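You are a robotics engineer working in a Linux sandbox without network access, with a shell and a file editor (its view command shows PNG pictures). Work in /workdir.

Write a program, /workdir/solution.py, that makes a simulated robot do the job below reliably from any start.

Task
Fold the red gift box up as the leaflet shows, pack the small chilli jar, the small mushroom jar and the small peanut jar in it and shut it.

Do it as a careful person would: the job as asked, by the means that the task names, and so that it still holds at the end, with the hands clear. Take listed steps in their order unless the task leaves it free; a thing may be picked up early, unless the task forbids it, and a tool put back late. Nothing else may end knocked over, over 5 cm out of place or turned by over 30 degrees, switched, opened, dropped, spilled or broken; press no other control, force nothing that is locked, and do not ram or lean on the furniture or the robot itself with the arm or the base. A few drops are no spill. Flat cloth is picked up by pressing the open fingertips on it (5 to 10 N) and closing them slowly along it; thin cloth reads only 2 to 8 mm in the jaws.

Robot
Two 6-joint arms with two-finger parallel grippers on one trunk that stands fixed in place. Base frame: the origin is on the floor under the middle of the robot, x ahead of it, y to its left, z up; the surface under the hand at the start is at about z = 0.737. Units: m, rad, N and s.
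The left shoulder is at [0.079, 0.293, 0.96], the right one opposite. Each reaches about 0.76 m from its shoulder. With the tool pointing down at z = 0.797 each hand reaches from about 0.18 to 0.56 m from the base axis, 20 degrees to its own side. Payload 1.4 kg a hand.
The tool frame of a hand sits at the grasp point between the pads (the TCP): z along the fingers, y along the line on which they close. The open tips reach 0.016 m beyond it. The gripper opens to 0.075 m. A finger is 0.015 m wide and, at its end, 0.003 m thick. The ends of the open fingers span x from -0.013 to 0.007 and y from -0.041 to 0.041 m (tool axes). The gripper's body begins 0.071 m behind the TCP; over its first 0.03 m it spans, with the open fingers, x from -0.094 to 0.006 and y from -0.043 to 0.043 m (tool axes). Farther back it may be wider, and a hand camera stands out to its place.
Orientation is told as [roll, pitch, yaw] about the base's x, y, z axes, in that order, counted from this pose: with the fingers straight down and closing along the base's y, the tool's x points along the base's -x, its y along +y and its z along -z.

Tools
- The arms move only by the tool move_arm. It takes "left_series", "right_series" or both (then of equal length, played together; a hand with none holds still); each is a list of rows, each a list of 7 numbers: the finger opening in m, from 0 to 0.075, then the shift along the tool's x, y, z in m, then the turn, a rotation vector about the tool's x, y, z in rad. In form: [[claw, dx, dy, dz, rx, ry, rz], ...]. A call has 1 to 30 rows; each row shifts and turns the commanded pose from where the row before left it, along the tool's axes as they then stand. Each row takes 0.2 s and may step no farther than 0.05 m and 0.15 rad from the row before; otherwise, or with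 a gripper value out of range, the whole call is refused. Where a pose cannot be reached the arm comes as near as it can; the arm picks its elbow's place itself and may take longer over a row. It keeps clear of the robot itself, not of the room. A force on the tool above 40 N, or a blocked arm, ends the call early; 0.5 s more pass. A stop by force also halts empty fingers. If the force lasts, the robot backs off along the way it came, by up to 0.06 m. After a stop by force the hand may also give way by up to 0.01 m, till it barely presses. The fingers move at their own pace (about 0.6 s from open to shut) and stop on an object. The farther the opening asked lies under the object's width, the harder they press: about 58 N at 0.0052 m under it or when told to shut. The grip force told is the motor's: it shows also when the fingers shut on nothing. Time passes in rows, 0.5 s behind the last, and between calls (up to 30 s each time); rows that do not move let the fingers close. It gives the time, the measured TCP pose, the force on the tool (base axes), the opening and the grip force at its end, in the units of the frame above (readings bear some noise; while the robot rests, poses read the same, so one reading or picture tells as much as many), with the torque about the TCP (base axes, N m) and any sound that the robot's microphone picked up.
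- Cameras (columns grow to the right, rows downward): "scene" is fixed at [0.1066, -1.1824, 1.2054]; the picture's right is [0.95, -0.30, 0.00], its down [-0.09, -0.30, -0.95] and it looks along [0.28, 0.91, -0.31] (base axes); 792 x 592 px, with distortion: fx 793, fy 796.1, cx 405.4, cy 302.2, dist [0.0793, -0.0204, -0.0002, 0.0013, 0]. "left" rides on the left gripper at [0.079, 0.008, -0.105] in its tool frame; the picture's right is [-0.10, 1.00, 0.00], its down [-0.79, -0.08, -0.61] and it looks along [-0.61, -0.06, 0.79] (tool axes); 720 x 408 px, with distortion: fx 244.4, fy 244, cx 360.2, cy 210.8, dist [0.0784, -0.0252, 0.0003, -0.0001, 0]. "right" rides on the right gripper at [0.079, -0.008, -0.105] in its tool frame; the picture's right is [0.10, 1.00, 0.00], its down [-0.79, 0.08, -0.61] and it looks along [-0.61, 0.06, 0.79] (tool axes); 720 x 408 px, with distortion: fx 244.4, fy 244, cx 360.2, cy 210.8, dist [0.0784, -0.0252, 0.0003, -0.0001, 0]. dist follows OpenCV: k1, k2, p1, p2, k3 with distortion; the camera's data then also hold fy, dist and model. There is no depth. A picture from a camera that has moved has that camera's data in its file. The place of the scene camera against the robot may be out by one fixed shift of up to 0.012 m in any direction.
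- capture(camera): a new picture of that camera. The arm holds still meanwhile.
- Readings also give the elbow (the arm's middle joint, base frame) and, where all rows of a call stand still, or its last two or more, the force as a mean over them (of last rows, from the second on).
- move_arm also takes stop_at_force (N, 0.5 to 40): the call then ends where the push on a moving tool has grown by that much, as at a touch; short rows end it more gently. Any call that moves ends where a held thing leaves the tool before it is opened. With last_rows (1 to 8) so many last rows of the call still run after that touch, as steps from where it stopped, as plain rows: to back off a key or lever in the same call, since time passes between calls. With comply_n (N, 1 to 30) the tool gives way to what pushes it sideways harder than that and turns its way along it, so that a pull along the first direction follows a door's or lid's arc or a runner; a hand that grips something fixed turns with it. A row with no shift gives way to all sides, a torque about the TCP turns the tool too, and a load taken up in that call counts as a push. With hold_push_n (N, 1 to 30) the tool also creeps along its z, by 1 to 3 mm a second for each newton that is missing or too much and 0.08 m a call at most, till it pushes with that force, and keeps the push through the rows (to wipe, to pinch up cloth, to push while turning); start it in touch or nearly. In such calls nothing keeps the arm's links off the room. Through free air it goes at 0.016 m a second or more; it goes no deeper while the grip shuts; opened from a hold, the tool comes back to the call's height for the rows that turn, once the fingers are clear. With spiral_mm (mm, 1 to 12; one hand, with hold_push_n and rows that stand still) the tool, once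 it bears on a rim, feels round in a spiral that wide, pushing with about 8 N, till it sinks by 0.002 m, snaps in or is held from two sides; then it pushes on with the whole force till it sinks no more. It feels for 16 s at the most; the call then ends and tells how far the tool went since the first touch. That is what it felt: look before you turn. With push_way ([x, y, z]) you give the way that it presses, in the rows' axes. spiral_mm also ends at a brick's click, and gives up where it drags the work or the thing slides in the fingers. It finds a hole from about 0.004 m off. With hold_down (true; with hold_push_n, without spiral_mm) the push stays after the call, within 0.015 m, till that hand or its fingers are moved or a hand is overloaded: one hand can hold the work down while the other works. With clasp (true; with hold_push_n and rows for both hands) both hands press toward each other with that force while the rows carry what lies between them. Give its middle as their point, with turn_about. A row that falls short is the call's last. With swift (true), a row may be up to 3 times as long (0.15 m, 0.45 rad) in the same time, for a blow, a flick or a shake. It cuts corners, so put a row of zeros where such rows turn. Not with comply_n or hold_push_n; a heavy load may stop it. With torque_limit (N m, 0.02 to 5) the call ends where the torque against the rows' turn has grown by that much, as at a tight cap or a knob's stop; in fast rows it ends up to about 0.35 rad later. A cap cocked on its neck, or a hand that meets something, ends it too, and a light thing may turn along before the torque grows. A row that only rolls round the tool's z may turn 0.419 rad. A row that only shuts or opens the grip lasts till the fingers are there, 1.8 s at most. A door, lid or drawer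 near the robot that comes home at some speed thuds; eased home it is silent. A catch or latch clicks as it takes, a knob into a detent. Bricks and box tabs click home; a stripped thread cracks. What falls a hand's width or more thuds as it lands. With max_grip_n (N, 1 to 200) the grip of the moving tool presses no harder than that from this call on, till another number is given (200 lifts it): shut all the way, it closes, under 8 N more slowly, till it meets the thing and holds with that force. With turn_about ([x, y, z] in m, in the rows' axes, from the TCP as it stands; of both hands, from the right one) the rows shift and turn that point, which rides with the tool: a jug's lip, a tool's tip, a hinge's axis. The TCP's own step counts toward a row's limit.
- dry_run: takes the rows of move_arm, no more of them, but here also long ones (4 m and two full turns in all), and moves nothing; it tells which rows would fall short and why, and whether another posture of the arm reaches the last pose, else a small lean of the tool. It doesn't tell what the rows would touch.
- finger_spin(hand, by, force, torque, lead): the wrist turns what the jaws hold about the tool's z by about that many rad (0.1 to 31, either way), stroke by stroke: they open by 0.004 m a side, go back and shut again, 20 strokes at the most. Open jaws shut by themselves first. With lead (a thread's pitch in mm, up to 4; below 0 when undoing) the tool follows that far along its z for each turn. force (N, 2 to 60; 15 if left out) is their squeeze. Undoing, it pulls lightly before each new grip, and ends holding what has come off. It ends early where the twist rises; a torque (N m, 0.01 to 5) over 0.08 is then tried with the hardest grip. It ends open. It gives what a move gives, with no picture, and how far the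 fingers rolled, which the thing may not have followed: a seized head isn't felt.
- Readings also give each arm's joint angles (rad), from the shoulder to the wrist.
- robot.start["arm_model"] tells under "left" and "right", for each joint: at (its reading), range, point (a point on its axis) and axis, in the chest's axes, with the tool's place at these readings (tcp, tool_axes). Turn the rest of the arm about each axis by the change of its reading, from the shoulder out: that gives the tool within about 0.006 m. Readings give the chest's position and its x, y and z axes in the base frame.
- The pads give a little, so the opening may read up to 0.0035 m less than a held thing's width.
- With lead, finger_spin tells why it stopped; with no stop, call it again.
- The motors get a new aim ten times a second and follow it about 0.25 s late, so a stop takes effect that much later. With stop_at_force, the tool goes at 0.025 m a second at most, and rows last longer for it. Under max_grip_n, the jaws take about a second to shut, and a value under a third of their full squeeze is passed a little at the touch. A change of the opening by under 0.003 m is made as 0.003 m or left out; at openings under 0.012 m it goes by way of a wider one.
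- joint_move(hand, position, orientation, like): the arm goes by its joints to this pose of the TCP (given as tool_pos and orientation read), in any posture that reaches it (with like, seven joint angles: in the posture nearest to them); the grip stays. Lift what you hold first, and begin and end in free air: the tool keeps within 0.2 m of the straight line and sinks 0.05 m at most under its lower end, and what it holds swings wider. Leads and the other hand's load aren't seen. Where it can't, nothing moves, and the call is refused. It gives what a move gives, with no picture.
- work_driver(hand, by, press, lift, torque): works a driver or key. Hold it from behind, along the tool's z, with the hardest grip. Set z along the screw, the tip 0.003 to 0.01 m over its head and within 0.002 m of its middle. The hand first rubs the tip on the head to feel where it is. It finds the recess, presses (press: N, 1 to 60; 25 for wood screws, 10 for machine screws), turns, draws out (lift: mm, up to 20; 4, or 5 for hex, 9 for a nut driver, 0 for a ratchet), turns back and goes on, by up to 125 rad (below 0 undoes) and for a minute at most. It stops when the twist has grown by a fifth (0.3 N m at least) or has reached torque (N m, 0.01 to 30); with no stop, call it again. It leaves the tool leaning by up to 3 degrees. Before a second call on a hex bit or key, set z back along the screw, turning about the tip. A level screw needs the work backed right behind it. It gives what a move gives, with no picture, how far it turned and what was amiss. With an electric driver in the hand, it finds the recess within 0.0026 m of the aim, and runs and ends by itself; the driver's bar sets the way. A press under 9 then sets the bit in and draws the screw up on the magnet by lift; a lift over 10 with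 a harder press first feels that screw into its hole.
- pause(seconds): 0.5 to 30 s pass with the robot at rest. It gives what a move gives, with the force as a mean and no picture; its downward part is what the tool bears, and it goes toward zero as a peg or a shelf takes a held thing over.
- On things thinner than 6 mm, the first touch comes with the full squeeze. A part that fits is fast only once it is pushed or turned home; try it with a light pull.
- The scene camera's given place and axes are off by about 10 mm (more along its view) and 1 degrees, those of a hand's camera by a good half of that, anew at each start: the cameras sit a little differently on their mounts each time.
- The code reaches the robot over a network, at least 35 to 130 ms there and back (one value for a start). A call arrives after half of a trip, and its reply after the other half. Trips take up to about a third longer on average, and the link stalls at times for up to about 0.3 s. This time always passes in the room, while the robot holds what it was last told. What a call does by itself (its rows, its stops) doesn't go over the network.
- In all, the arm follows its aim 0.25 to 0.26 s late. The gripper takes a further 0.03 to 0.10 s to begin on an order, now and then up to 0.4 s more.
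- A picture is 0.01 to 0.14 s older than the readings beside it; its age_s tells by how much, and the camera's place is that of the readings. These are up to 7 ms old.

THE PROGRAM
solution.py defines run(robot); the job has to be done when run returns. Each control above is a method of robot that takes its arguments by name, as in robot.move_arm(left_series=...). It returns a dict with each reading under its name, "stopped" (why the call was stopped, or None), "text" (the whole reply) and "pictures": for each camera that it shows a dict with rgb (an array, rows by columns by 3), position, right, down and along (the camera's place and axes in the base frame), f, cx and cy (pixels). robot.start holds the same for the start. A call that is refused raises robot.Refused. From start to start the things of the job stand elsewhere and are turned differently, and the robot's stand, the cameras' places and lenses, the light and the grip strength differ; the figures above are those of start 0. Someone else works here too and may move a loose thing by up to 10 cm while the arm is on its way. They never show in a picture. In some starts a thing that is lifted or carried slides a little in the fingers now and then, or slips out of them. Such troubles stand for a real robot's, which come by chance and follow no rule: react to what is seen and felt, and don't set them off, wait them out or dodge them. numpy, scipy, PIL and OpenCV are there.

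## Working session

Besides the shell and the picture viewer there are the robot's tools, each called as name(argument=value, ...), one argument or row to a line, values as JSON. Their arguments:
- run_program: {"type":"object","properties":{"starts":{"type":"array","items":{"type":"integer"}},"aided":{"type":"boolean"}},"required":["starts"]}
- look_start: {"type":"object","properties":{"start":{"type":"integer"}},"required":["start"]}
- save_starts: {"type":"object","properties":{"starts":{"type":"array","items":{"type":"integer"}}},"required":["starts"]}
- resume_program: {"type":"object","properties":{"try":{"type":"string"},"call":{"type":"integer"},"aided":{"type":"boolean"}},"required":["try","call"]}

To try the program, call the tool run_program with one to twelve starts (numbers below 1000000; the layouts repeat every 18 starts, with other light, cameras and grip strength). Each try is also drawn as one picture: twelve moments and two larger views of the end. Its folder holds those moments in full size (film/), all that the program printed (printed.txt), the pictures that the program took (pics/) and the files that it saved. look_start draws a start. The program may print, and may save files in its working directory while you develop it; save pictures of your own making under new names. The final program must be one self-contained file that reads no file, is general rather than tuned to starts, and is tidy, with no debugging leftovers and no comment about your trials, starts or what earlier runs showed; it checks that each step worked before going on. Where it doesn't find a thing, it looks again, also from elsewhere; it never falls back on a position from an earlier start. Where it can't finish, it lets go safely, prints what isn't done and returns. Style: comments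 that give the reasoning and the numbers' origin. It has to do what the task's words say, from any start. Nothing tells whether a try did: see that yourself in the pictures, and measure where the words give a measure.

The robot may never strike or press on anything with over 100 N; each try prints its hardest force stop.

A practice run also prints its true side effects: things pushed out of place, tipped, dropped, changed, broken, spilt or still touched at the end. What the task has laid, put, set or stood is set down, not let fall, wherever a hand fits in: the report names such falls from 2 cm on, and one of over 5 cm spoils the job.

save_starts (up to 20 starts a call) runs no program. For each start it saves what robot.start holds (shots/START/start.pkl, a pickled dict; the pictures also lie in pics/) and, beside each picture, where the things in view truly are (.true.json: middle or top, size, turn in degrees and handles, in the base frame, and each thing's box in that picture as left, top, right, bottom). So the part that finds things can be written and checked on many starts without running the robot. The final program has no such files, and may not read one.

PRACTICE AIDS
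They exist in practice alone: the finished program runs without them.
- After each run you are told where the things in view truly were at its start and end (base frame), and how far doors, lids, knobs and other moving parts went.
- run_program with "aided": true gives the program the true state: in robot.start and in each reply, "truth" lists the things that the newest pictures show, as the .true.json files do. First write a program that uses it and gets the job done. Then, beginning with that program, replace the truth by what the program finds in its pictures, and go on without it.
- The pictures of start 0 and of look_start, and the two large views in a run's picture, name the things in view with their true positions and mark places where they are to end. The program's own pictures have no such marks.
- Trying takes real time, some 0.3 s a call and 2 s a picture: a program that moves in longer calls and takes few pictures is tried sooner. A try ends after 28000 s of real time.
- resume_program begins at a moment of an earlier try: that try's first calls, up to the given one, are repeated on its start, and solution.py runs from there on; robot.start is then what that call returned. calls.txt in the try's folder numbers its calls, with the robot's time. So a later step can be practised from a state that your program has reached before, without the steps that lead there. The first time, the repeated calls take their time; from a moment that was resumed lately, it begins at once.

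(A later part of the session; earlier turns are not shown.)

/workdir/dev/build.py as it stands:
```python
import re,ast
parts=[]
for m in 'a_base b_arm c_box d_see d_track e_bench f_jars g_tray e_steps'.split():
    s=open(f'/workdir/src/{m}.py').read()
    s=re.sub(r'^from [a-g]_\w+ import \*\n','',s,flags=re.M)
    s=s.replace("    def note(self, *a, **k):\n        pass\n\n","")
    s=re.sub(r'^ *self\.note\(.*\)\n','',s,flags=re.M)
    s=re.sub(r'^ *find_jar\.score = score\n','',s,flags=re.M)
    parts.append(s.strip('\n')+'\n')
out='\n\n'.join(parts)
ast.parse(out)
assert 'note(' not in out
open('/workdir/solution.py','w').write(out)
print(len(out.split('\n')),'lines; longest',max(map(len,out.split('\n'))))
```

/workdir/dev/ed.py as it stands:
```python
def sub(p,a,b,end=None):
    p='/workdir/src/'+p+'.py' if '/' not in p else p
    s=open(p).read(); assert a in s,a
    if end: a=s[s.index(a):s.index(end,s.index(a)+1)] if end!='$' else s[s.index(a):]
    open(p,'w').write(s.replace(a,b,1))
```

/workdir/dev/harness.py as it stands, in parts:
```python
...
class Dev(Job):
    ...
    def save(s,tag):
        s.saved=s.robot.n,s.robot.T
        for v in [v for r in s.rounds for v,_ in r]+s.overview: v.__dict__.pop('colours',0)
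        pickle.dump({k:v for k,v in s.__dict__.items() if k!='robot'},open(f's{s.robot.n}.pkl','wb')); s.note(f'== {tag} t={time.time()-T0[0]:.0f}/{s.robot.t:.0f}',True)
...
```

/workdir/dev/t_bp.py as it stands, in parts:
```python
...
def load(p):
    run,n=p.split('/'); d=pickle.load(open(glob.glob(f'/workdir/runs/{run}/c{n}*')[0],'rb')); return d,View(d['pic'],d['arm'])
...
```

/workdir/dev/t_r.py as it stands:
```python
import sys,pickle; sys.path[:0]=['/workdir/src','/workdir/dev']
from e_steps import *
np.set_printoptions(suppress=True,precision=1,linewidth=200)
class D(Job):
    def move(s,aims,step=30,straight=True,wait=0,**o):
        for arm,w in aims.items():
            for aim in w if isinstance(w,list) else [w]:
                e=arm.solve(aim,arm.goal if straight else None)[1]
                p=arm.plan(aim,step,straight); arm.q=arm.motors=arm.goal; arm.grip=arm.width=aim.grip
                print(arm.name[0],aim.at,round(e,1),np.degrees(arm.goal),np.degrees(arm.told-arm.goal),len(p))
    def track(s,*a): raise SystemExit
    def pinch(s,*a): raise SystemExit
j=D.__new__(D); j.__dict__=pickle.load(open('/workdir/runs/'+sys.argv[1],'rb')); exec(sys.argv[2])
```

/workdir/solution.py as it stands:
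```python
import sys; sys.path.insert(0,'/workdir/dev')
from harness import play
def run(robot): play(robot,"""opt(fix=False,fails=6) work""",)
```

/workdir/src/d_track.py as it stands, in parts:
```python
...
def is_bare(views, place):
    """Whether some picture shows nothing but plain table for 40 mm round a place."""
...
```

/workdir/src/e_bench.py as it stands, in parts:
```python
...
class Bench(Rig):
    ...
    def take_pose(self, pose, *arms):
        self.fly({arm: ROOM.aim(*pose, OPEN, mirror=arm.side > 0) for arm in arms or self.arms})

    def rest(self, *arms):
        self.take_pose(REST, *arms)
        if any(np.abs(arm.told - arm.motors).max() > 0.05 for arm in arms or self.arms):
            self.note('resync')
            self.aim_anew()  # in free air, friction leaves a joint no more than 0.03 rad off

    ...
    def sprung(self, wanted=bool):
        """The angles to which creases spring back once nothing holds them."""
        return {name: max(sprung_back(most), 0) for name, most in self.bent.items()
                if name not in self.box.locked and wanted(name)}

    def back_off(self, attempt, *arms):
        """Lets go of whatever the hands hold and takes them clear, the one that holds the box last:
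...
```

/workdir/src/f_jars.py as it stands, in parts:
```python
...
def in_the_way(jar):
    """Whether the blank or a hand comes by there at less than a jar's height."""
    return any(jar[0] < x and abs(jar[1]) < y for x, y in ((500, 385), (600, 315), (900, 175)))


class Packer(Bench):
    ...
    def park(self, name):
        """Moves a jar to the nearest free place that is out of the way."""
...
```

```bash
cd /workdir && cat src/d_see.py; sed -n 125,230p src/d_track.py
```

```text
from c_box import *
# ------------------------------------------------------------------------------------------
# Seeing the flat blank, and finding the arms' errors by it
# ------------------------------------------------------------------------------------------


class View:
    """A picture with the place that it was taken from."""

    def __init__(self, picture, arm=None):
        self.rgb, self.arm = picture['rgb'], arm
        self.focal, self.middle = vec(picture['f'], picture['fy']), vec(picture['cx'], picture['cy'])
        self.distortion = picture['dist']
        self.q = arm.q if arm else None
        self.camera = self.camera_with(arm.errors) if arm else camera_of(picture)

    @cached_property
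    def colours(self):
        """The picture as shares of the table's colour, which takes out the light's own."""
        rgb = cv2.GaussianBlur(self.rgb.astype(np.float32), (0, 0), 0.8)
        pale = (rgb.min(-1) > 0.55 * rgb.max(-1)) & (rgb[..., 1] > 0.6 * np.percentile(rgb[..., 1], 90))
        return rgb / (np.median(rgb[pale], 0) if pale.any() else 160)

    def mount_with(self, errors):
        return self.arm.mount[0] + errors[12:15], turn(errors[15:18]) @ self.arm.mount[1]

    def camera_with(self, errors):
        place, axes = self.arm.pose(self.q, errors)[:2]
        centre, view = self.mount_with(errors)
        return place + axes @ centre, axes @ view

    def project(self, points, camera=None):
        """The points' pixels, and which of them lie in the picture."""
        centre, axes = camera or self.camera
        own = (points - centre) @ axes
        x, y = (own[..., i] / np.maximum(own[..., 2], 1.0) for i in (0, 1))
        k1, k2, p1, p2, k3 = self.distortion
        square = np.minimum(x * x + y * y, 2.8)  # farther out the lens model folds back
        gain = 1 + square * (k1 + square * (k2 + square * k3))
        pixels = np.stack([x * gain + 2 * p1 * x * y + p2 * (square + 2 * x * x),
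                           y * gain + 2 * p2 * x * y + p1 * (square + 2 * y * y)], -1)
        pixels = pixels * self.focal + self.middle
        within = np.all((pixels > 4) & (pixels < np.array(self.rgb.shape[1::-1]) - 5), -1)
        return pixels, within & (own[..., 2] > 20) & (square < 2.8)


def sample(image, pixels):
    return map_coordinates(image, [pixels[..., 1], pixels[..., 0]], order=1, mode='nearest')


def redness(rgb):
    """Above 0.4 on the card under any light, below 0.2 on the table and the fingers."""
    rgb = cv2.GaussianBlur(rgb.astype(np.float32), (0, 0), 0.8)
    return (rgb[..., 0] - rgb[..., 1]) / (rgb[..., 0] + 15)


def search_blank(view, table):
    """The rough place of the flat blank: its shape is slid and turned over the picture as seen
    from above. Dark pixels are the robot's, and count neither for nor against."""
    cell, reach = 8.0, 42
    xs, ys = np.arange(-250, 950, cell), np.arange(-700, 700, cell)
    ground = np.stack(np.broadcast_arrays(xs[None], ys[:, None], table + CARD), -1)
    pixels, within = view.project(ground)
    red = sample(redness(view.rgb), pixels) > 0.35
    bright = sample(view.rgb[..., 1], pixels) > 90
    votes = (within * (1.0 * red - (bright & ~red))).astype(np.float32)
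    best = (-np.inf,)
    for yaw in range(-60, 61, 4):
        shape = np.zeros((2 * reach + 1,) * 2, np.float32)
        for corners in [FLOOR] + [panel.corners for panel in PANELS.values()]:
            cells = corners @ about(Z, yaw)[:2, :2].T / cell + reach
            cv2.fillPoly(shape, [np.round(cells).astype(np.int32)], 1.0)
        shape = 2 * shape - cv2.dilate(shape, np.ones((5, 5)))
        _, score, _, (i, j) = cv2.minMaxLoc(cv2.matchTemplate(votes, shape, cv2.TM_CCORR))
        best = max(best, (score, xs[i + reach], ys[j + reach], yaw))
    return Box(best[1], best[2], table, best[3])


def sight_blank(view, box):
    """Fits the blank's outline to the picture's edges, beginning where `box` lies.

    Returns the camera's place and axes in the box's frame with the weights that say how well
    they are known, or None if the outline does not fit."""
    centre, axes = box.own(view.camera[0]), box.axes.T @ view.camera[1]
    rgb = cv2.GaussianBlur(view.rgb.astype(np.float32), (0, 0), 0.8)
    red, green = rgb[..., 0] - rgb[..., 1], rgb[..., 1]
    along = np.cross(OUTLINE_NORMALS, Z)
    for reach in (24, 16, 10, 6, 4, 3, 3):  # pixels to either side of the outline
        pixels, found = view.project(OUTLINE, (centre, axes))
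        normals = unit(view.project(OUTLINE + along, (centre, axes))[0] - pixels)[:, ::-1] * (1, -1)
        offsets = np.arange(-reach - 5, reach + 5.1, 0.5)
        lines = pixels[:, None] + normals[:, None] * offsets[:, None]
        reds, greens = sample(red, lines), sample(green, lines)
        # An edge of the blank is a drop in red with the bright table beyond it.
        drop = ((reds[:, 8:-12] - reds[:, 12:-8]) * (greens[:, 20:] > 80)
                * (reds[:, 20:] < 0.45 * reds[:, :-20]))
        peak, index = drop[:, 1:-1].argmax(1) + 1, np.arange(len(drop))
        a, b, c = (drop[index, peak + k] for k in (-1, 0, 1))
        found &= b > 25
        fine = np.clip(0.25 * (a - c) / np.minimum(a - 2 * b + c, -1e-6), -0.5, 0.5)
        edges = pixels + normals * (offsets[peak + 10] + fine)[:, None]

        def misses(change):
            camera = centre + change[:3], turn(change[3:]) @ axes
            return ((edges - view.project(OUTLINE, camera)[0]) * normals).sum(1) * found

        for width in (reach, reach / 5, reach / 5, reach / 5):
            miss = misses(np.zeros(6))
            jacobian = np.stack([(miss - misses(d)) / 1e-4 for d in np.eye(6) * 1e-4], 1)
            weighted = jacobian.T / (1 + (miss / width) ** 2)
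            known = weighted @ jacobian + np.diag([20.0 ** -2] * 3 + [0.1 ** -2] * 3)
            change = np.linalg.solve(known, weighted @ miss)
            centre, axes = centre + change[:3], turn(change[3:]) @ axes
    good = found & (np.abs(miss) < 1.0)
    if good.sum() < 70 or good.sum() < 0.8 * found.sum():
        return None
    # The joints' play adds 0.5 mm and 1.5 mrad to what the picture leaves open.
    spread = np.linalg.inv(known) + np.diag([0.5] * 3 + [0.0015] * 3) ** 2
    return centre, axes, np.linalg.cholesky(np.linalg.inv(spread)).T


def fingertip_pixels(views):
    """The ends of the open fingers: they stay dark in the red channel while all else changes."""
    (left, top), zoom = np.round(views[0].middle - (110, 60)).astype(int), 4
    patch = np.percentile([view.rgb[top:top + 90, left:left + 220, 0] for view in views], 75, 0)
    patch = cv2.resize(patch.astype(np.float32), None, fx=zoom, fy=zoom,
                       interpolation=cv2.INTER_CUBIC)
    tips = []
    for first in (0, 110 * zoom):
        half = patch[:, first:first + 110 * zoom]
        dark = half < np.percentile(half, [3, 60]).mean()
        _, labels, stats, _ = cv2.connectedComponentsWithStats(dark.astype(np.uint8))
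        rows, columns = np.nonzero(labels == 1 + stats[1:, cv2.CC_STAT_AREA].argmax())
        end = rows < rows.min() + 10
        tips.append((vec(columns[end].mean() + first, rows[end].mean()) + 0.5) / zoom - 0.5)
    return np.array(tips) + (left, top)


# The points of the open fingers that fingertip_pixels marks, in the tool frame.
FINGERTIPS = np.array([(5.7, -39.1, 13.6), (5.7, 39.1, 13.6)])


def calibrate(arms, rounds):
    """Finds the arms' errors, the table's height and the blank's place in each round of
    sightings. A round is a list of (view, sighting), taken while the blank lay still.

    Returns the blank of the last round and the misfit of that round's worst picture but one, in
    standard deviations."""
    tips = {}
    for arm in arms:
        views = [view for sights in rounds for view, _ in sights if view.arm is arm]
        tips[arm] = views[0], fingertip_pixels(views)
    count = len(ERROR_SIZES)
    guess = [arm.errors / ERROR_SIZES for arm in arms] + [[TABLE_GUESS]]
    for (view, (centre, axes, _)), *_ in rounds:
        frame = view.camera[1] @ axes.T
        guess.append([*(view.camera[0] - frame @ centre)[:2],
                      np.degrees(np.arctan2(frame[1, 0], frame[0, 0]))])

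    def unpack(values):
        errors = dict(zip(arms, values[:2 * count].reshape(2, count) * ERROR_SIZES))
        places = values[2 * count + 1:].reshape(-1, 3)
        return errors, [Box(x, y, values[2 * count], yaw) for x, y, yaw in places]

    def misfits(values):
        errors, boxes = unpack(values)
        parts = [values[:2 * count]]
        for arm, (view, pixels) in tips.items():
            off = view.project(FINGERTIPS, view.mount_with(errors[arm]))[0] - pixels
            parts.append(off.ravel() / 0.3)
        for box, sights in zip(boxes, rounds):
            for view, (centre, axes, weights) in sights:
                place, frame = view.camera_with(errors[view.arm])
                parts.append(weights @ np.r_[centre - box.own(place),
                                             turn_vector(axes @ frame.T @ box.axes)])
        return np.concatenate(parts)

    fit = least_squares(misfits, np.concatenate(guess), max_nfev=5)
    fit = least_squares(misfits, fit.x, loss='soft_l1', f_scale=2, max_nfev=4)  # an edge may be mistaken
    errors, boxes = unpack(fit.x)
    for arm in arms:
        arm.errors = errors[arm]
    return boxes[-1], np.sort(np.abs(fit.fun[-6 * len(rounds[-1]):]).reshape(-1, 6).max(1))[-2]
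        slopes = np.array([pixels(values + change) for change in alone]) - pixels(values)
        moves = np.vstack([alone, np.linalg.cholesky(np.linalg.inv(slopes @ slopes.T + alone)).T])
        return moves / np.maximum(np.abs(moves @ slopes).max(1, keepdims=True), 0.4)

    def climb(self, best, sizes, count=None):
        """Takes the first `count` moves, in steps of these sizes, for as long as the fit gains."""
        moves = self.moves(best[1])[:count]
        for size in sizes:
            before = -np.inf
            while best[0] > before + 10:
                before = best[0]
                for move in moves * size:
                    best = max(best, self.rated(best[1] + move), self.rated(best[1] - move))
        return best

    def sweep(self, best):
        for i in self.loose:
            best = max(best, *(self.rated(np.r_[best[1][:i], angle, best[1][i + 1:]]) for angle in range(-8, 97, 4)))
        return self.climb(best, (6, 3, 1.5))

    def run(self, wide=False):
        """With `wide` the box is sought all round. Returns the share of its outline that is wrong."""
        starts = [self.rated(self.expected)]
        if np.abs(self.before - self.expected).max() > 20:
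            starts.append(self.rated(self.before))
        if wide:
            places = product(range(-125, 126, 25), range(-125, 126, 25), range(-36, 37, 12))
            starts += sorted(self.rated(self.expected + np.r_[place, [0] * len(self.names)]) for place in places)[-3:]
        best = max([self.climb(starts[0], (3, 1.5))] + [self.sweep(self.climb(start, (12, 4), 3)) for start in starts])
        best = self.climb(self.sweep(best), (1, 0.5))
        votes = np.concatenate([picture.rim_votes(image) for picture, image in self.drawings(best[1])])
        return ((votes < -0.5).sum() + 20) / ((np.abs(votes) > 0.5).sum() + 20)


# ------------------------------------------------------------------------------------------
# Seeing the jars
# ------------------------------------------------------------------------------------------

JAR_RADIUS, JAR_HEIGHT = 23.0, 39.0
LID_COLOURS = {  # of the colours that View has set off against the table's
    'chilli': lambda r, g, b: (r - g > 0.45 * r) & (r > 0.3),
    'mushroom': lambda r, g, b: g - r > 0.05 * g + 0.01,
    'peanut': lambda r, g, b: (r - b > 0.38 * r) & (g > 0.68 * r) & (r > 0.5),
}


def ground(low, high, z, cell):
    xs, ys = np.arange(low[0], high[0], cell), np.arange(low[1], high[1], cell)
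    return np.stack(np.broadcast_arrays(xs[:, None], ys[None], z), -1)


# Half rings round a jar: radius, height, 1 if on the camera's side, and what the lid's colour and
# paleness count there. The lamps' glare can whiten the top of the lid, but not its skirt.
JAR_RINGS = [(27, 42, -1, -0.5, 0.1),  # behind the lid
             (18, 39, -1, 0.35, 0.2),  # its top
             (21, 33, 1, 0.5, -0.4),  # its skirt
             (26, 15, 1, -0.6, 0.55),  # the label
             (22, 3, 1, 0, -0.8),  # the dark glass under it
             (32, 0, 1, 0, 0.35)]  # the table


def find_jar(views, name, table, least, low=(120, -760), high=(860, 620)):
    """The middle of the foot of the jar that fits best in all pictures, or None. A jar scores 0.6
    to 1.1, a corner of the red blank up to 0.45."""
    cell = 3.0
    offsets = ground((-36, -36), (37, 37), 0, cell)[..., :2]
    low, high, total, weights = np.subtract(low, 36), np.add(high, 36), 0, 0
    for view in views:
        lid = LID_COLOURS[name](*cv2.split(view.colours))
        unhidden = lid | (view.colours.max(-1) > 0.35)  # by the dark fingers
        layers = np.dstack([lid, np.minimum(view.colours[..., 2] / 0.6, 1), unhidden]).astype(np.float32)
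        score, seen = 0, 1
        for radius, height, side, *worths in JAR_RINGS:
            points = ground(low, high, table + height, cell)
            pixels, within = view.project(points)
            masks = cv2.remap(layers, pixels.astype(np.float32), None, cv2.INTER_LINEAR) * within[..., None]
            ring = np.clip(1.4 - np.abs(np.linalg.norm(offsets, axis=-1) - radius) / 2.5, 0, 1)
            kernels = np.dstack([unit(offsets), np.ones(ring.shape)]) * (ring / ring.sum())[..., None]
            toward = side * unit((view.camera[0] - points) * (1, 1, 0)) + Z
            means = sum(cv2.filter2D(masks, -1, kernels[..., i]) * toward[..., i, None] for i in range(3))
            score, seen = score + means[..., :2] @ worths, seen * (means[..., 2] if height > 5 else 1)
        weight = seen * (300 / np.linalg.norm(points - view.camera[0], axis=-1)) ** 2
        total, weights = total + weight * score, weights + weight
    score, points = (total / (weights + 0.1))[12:-12, 12:-12], points[12:-12, 12:-12]
    find_jar.score = score
    if score.max() < least:
        return None
    top = points[np.unravel_index(score.argmax(), score.shape)]
    share = np.maximum(score - score.max() + 0.1, 0) * (np.linalg.norm(points - top, axis=-1) < 20)
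    return vec(*(points * share[..., None]).sum((0, 1))[:2] / share.sum(), table)


def is_bare(views, place):
    """Whether some picture shows nothing but plain table for 40 mm round a place."""
    points = ground(place - 40, place + 41, place[2], 4.0)
    for view in views:
        pixels, within = view.project(points)
        colours = cv2.remap(view.colours, pixels.astype(np.float32), None, cv2.INTER_LINEAR)
        steps = [np.abs(np.diff(np.log(colours.mean(-1) + 0.01), axis=i)).max() for i in (0, 1)]
        if within.all() and colours.min() > 0.5 and np.ptp(colours, axis=-1).max() < 0.2 and max(steps) < 0.08:
            return True
    return False
```

```bash
cd /workdir; sed -n 1,94p src/c_box.py; python3 -c "
from PIL import Image
import glob
f=sorted(glob.glob('runs/095_start36/film/*'))[0]; im=Image.open(f); print(f,im.size)
im.crop((0,70,400,400)).resize((1000,825),Image.LANCZOS).save('out/a.png')"
```

```text
from b_arm import *
# ------------------------------------------------------------------------------------------
# The box. Its frame: the origin on the table under the middle of the floor, x toward the lid,
# y to the left. All sizes are measured on rectified hand-camera pictures of the flat blank.
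# ------------------------------------------------------------------------------------------

CARD = 3.0  # thickness; the creases lie halfway up


@dataclass
class Panel:
    parent: str
    way: np.ndarray  # from its crease outward, in the flat blank
    crease: float  # how far along `way` the crease lies
    corners: np.ndarray  # of its outline in the flat blank, from the crease round to the crease

    @cached_property
    def hinge(self):
        return self.way * self.crease + Z * CARD / 2, np.cross(self.way, Z)

    @property
    def moment(self):
        """A crease yields at about 1 N mm for each mm of its length."""
        return np.linalg.norm(self.corners[0] - self.corners[-1])


def make_panels():
    def both(half):
        return half + [(x, -y) for x, y in reversed(half)]

    panels = {
        'front wall': (None, -X, 61.5, both([(-61.5, 99.8), (-126.4, 99.8), (-126.4, 11),
                                             (-118, 7), (-115.5, 2)])),
        'back wall': (None, X, 61.5, both([(61.5, 99.8), (126.5, 99.8)])),
        'lid': ('back wall', X, 126.5, both([(126.5, 92.3), (246.4, 92.3)])),
        'flap': ('lid', X, 246.4, both([(246.4, 87.4), (286, 87.4), (294, 84.8), (302, 77),
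                                        (304.7, 68)])),
    }
    for name, side in (('left', 1), ('right', -1)):
        ear = [(63.5, 99.8), (64, 154), (68, 157.8), (108.9, 157.8), (122.4, 132.5), (124.4, 99.8)]
        for part, parent, crease, corners in (
                ('front ear', 'front wall', 99.8, [(-x, y) for x, y in ear]),
                ('back ear', 'back wall', 99.8, ear),
                ('outer wall', None, 103.3, [(-62.5, 103.3), (-62.5, 168.2), (62.5, 168.2),
                                             (62.5, 103.3)]),
                ('wall top', name + ' outer wall', 168.2, [(-58.9, 168.2), (-58.7, 175.1),
                                                           (58.7, 175.1), (58.9, 168.2)]),
                ('inner wall', name + ' wall top', 175.1, [(-58.7, 175.1), (-56, 238.7),
                                                           (56, 238.7), (58.7, 175.1)]),
                ('lid wing', 'lid', 92.3, [(129, 92.3), (132.8, 107), (141.2, 119.3),
                                           (156.8, 133.7), (179.8, 148), (220.3, 148),
                                           (239.7, 92.3)])):
            panels[f'{name} {part}'] = parent, side * Y, crease, [(x, side * y) for x, y in corners]
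    return {name: Panel(*panel[:3], np.array(panel[3], float)) for name, panel in panels.items()}


PANELS = make_panels()
FLOOR = np.array([(-61.5, -103.3), (-61.5, 103.3), (61.5, 103.3), (61.5, -103.3)])


class Box:
    """Where the box stands and how far each crease is folded."""

    def __init__(self, x, y, z, yaw):
        self.origin, self.yaw = vec(x, y, z), yaw
        self.angles = dict.fromkeys(PANELS, 0.0)
        self.locked = set()  # the creases that can no longer move

    @property
    def axes(self):
        return about(Z, self.yaw)

    def lock(self, angles):
        self.angles.update(angles)
        self.locked |= set(angles)

    def world(self, points):
        return self.origin + np.asarray(points, float) @ self.axes.T

    def own(self, points):
        return (points - self.origin) @ self.axes

    def frames(self, angles=()):
        """The turn and shift that take each panel from the flat blank to where it is in the box."""
        angles, frames = {**self.angles, **dict(angles)}, {None: (np.eye(3), np.zeros(3))}
        for name, panel in PANELS.items():
            axes, shift = frames[panel.parent]
            pivot, line = panel.hinge
            own = axes @ about(line, angles[name])
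            frames[name] = own, (axes - own) @ pivot + shift
        return frames

    def folded(self, name, angles=()):
        return self.frames(angles)[name]
runs/095_start36/film/00_0s.png (640, 400)
```

View /workdir/out/a.png

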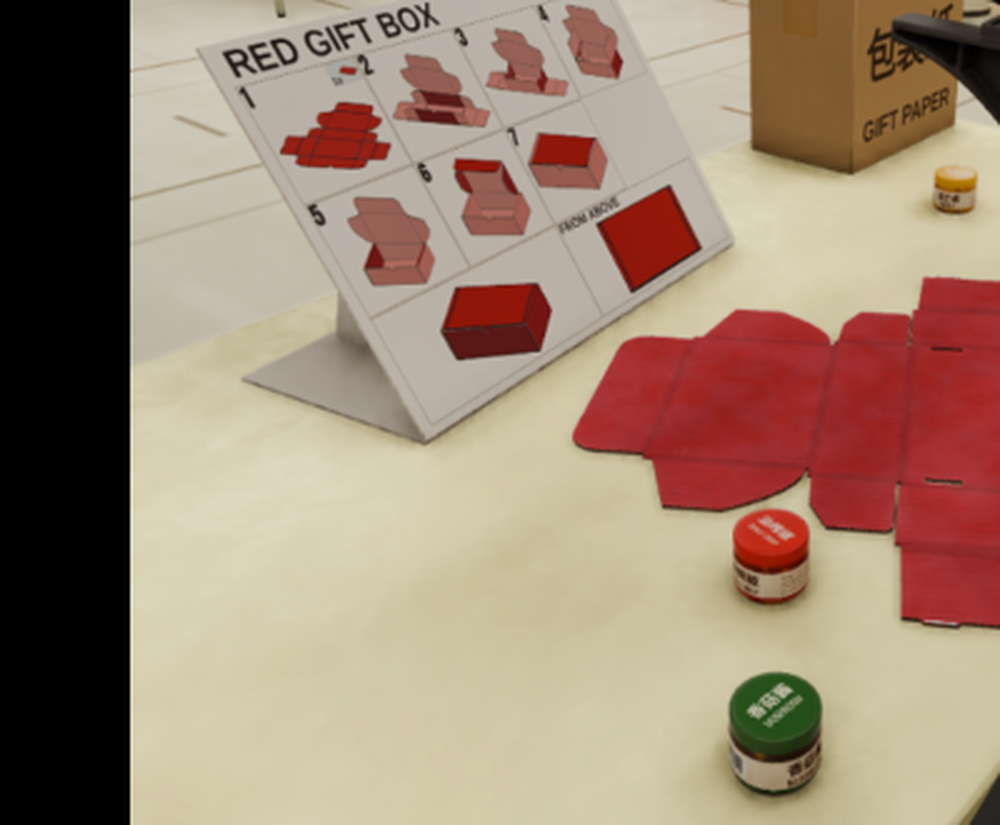

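```bash
cd /workdir && python3 - <<'E'
import sys; sys.path.insert(0,'dev')
from ed import sub
sub('a_base','''Lengths are in mm,''','''The hand cameras first find the flat blank, the jars, the table's height and how far each arm
differs from its readings. Jars that stand in the way are set aside. Then come the leaflet's steps:
back and front wall, ears, side walls, and after the jars the wings, the flap and the lid. After
each step a model of the box is fitted to new pictures, and the next step is the first that this
model shows to be undone.

Lengths are in mm,''')
sub('d_track','EDGE, FIRM, FLAT, THIN = 4, 3, 0.2, 0.03\n','EDGE_WORTH = 4  # pixels of area for a pixel of edge: red panels before red ones show only by their edges\n')
sub('d_track','THIN ** 2','0.03 ** 2'); sub('d_track','sharp - FLAT','sharp - 0.2'); sub('d_track','+ EDGE * lines','+ EDGE_WORTH * lines'); sub('d_track','50 * FIRM','150')
sub('b_arm',"  # of the plate that carries the arms, by dry runs","  # the arms' plate, as dry_run bounds it")
sub('b_arm',"# Measured by pressing on the table and comparing the joints' aims, readings and torques.","# The joints act as springs with friction; the values follow from aims, readings and torques under load.")
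sub('c_box','''"""Where a crease comes to rest after it was bent so far; fitted to bends of 15 to 163."""''','''"""Where a crease comes to rest: up to 14 degrees it is elastic, of the rest it keeps 57 %."""''')
sub('e_steps','''        self.back_off(attempt)
        if self.box:
            self.track(self.sprung())
''','''        """Takes the hands clear and looks anew, at later attempts from other places."""
        self.back_off(attempt)
        if self.box:
            self.take_pose([REST, *OVERVIEWS][attempt])
            self.track(self.sprung())
            self.rest()
''')
sub('e_steps',"(8 if 'jars' in words else 4)","(12 if 'jars' in words else 4)")
sub('f_jars','''            self.park(name)
        goal''','''            return self.park(name)  # to where the hand can take it as the box asks
        goal''')
sub('f_jars','''                  and (np.linalg.norm(place - jar) < 80 or is_bare(self.overview, place))]
''','''                  and (np.linalg.norm(place - jar) < 80 or is_bare(self.overview, place))
                  and (np.linalg.norm(place - jar) > 15 or in_the_way(jar))]
''')
E
python3 dev/t_r.py 097_start27/$(grep -m1 "== pack" runs/097_start27/log.txt | awk '{print "s"$1".pkl"}') "
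from itertools import permutations
bad=Counter()
for bx in (370,420):
  j.box.origin[0]=bx
  for a,b in permutations(PARKING,2):
    if np.hypot(a[0]-b[0],a[1]-b[1])<78 or a[1]<b[1]: continue
    j.jars={'chilli':vec(*a,740),'mushroom':vec(*b,740)}
    if not j.jar_aim(j.left,'chilli',j.jars['chilli'],45): bad[(a,b)]+=1
  for a in PARKING:
    j.jars={'chilli':vec(*a,740)}
    for p in (33,45):
      if not j.jar_aim(j.left,'chilli',j.jars['chilli'],p): bad[(a,p)]+=1
print(bad)
j.box.locked=set()
for y in range(750,-1,-50):
  print('%4d'%-y,''.join('#' if any(j.jar_aim(j.right,'chilli',vec(x,-y,740),p) for p in (30,40,50,15,54)) else '.' for x in range(150,851,25)))
"
```

```text
Counter()
-750 ###################..........
-700 ####################.........
-650 #####################........
-600 ######################.......
-550 #######################......
-500 ########################.....
-450 ########################.....
-400 .########################....
-350 ..#######################....
-300 ....#####################....
-250 ..#######################....
-200 .########################....
-150 ########################.....
-100 ########################.....
 -50 #######################......
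   0 ######################.......
```

```bash
cd /workdir && python3 dev/build.py && python3 -c "import solution" && cp solution.py old/solution_098.py
```

```text
1961 lines; longest 119
```

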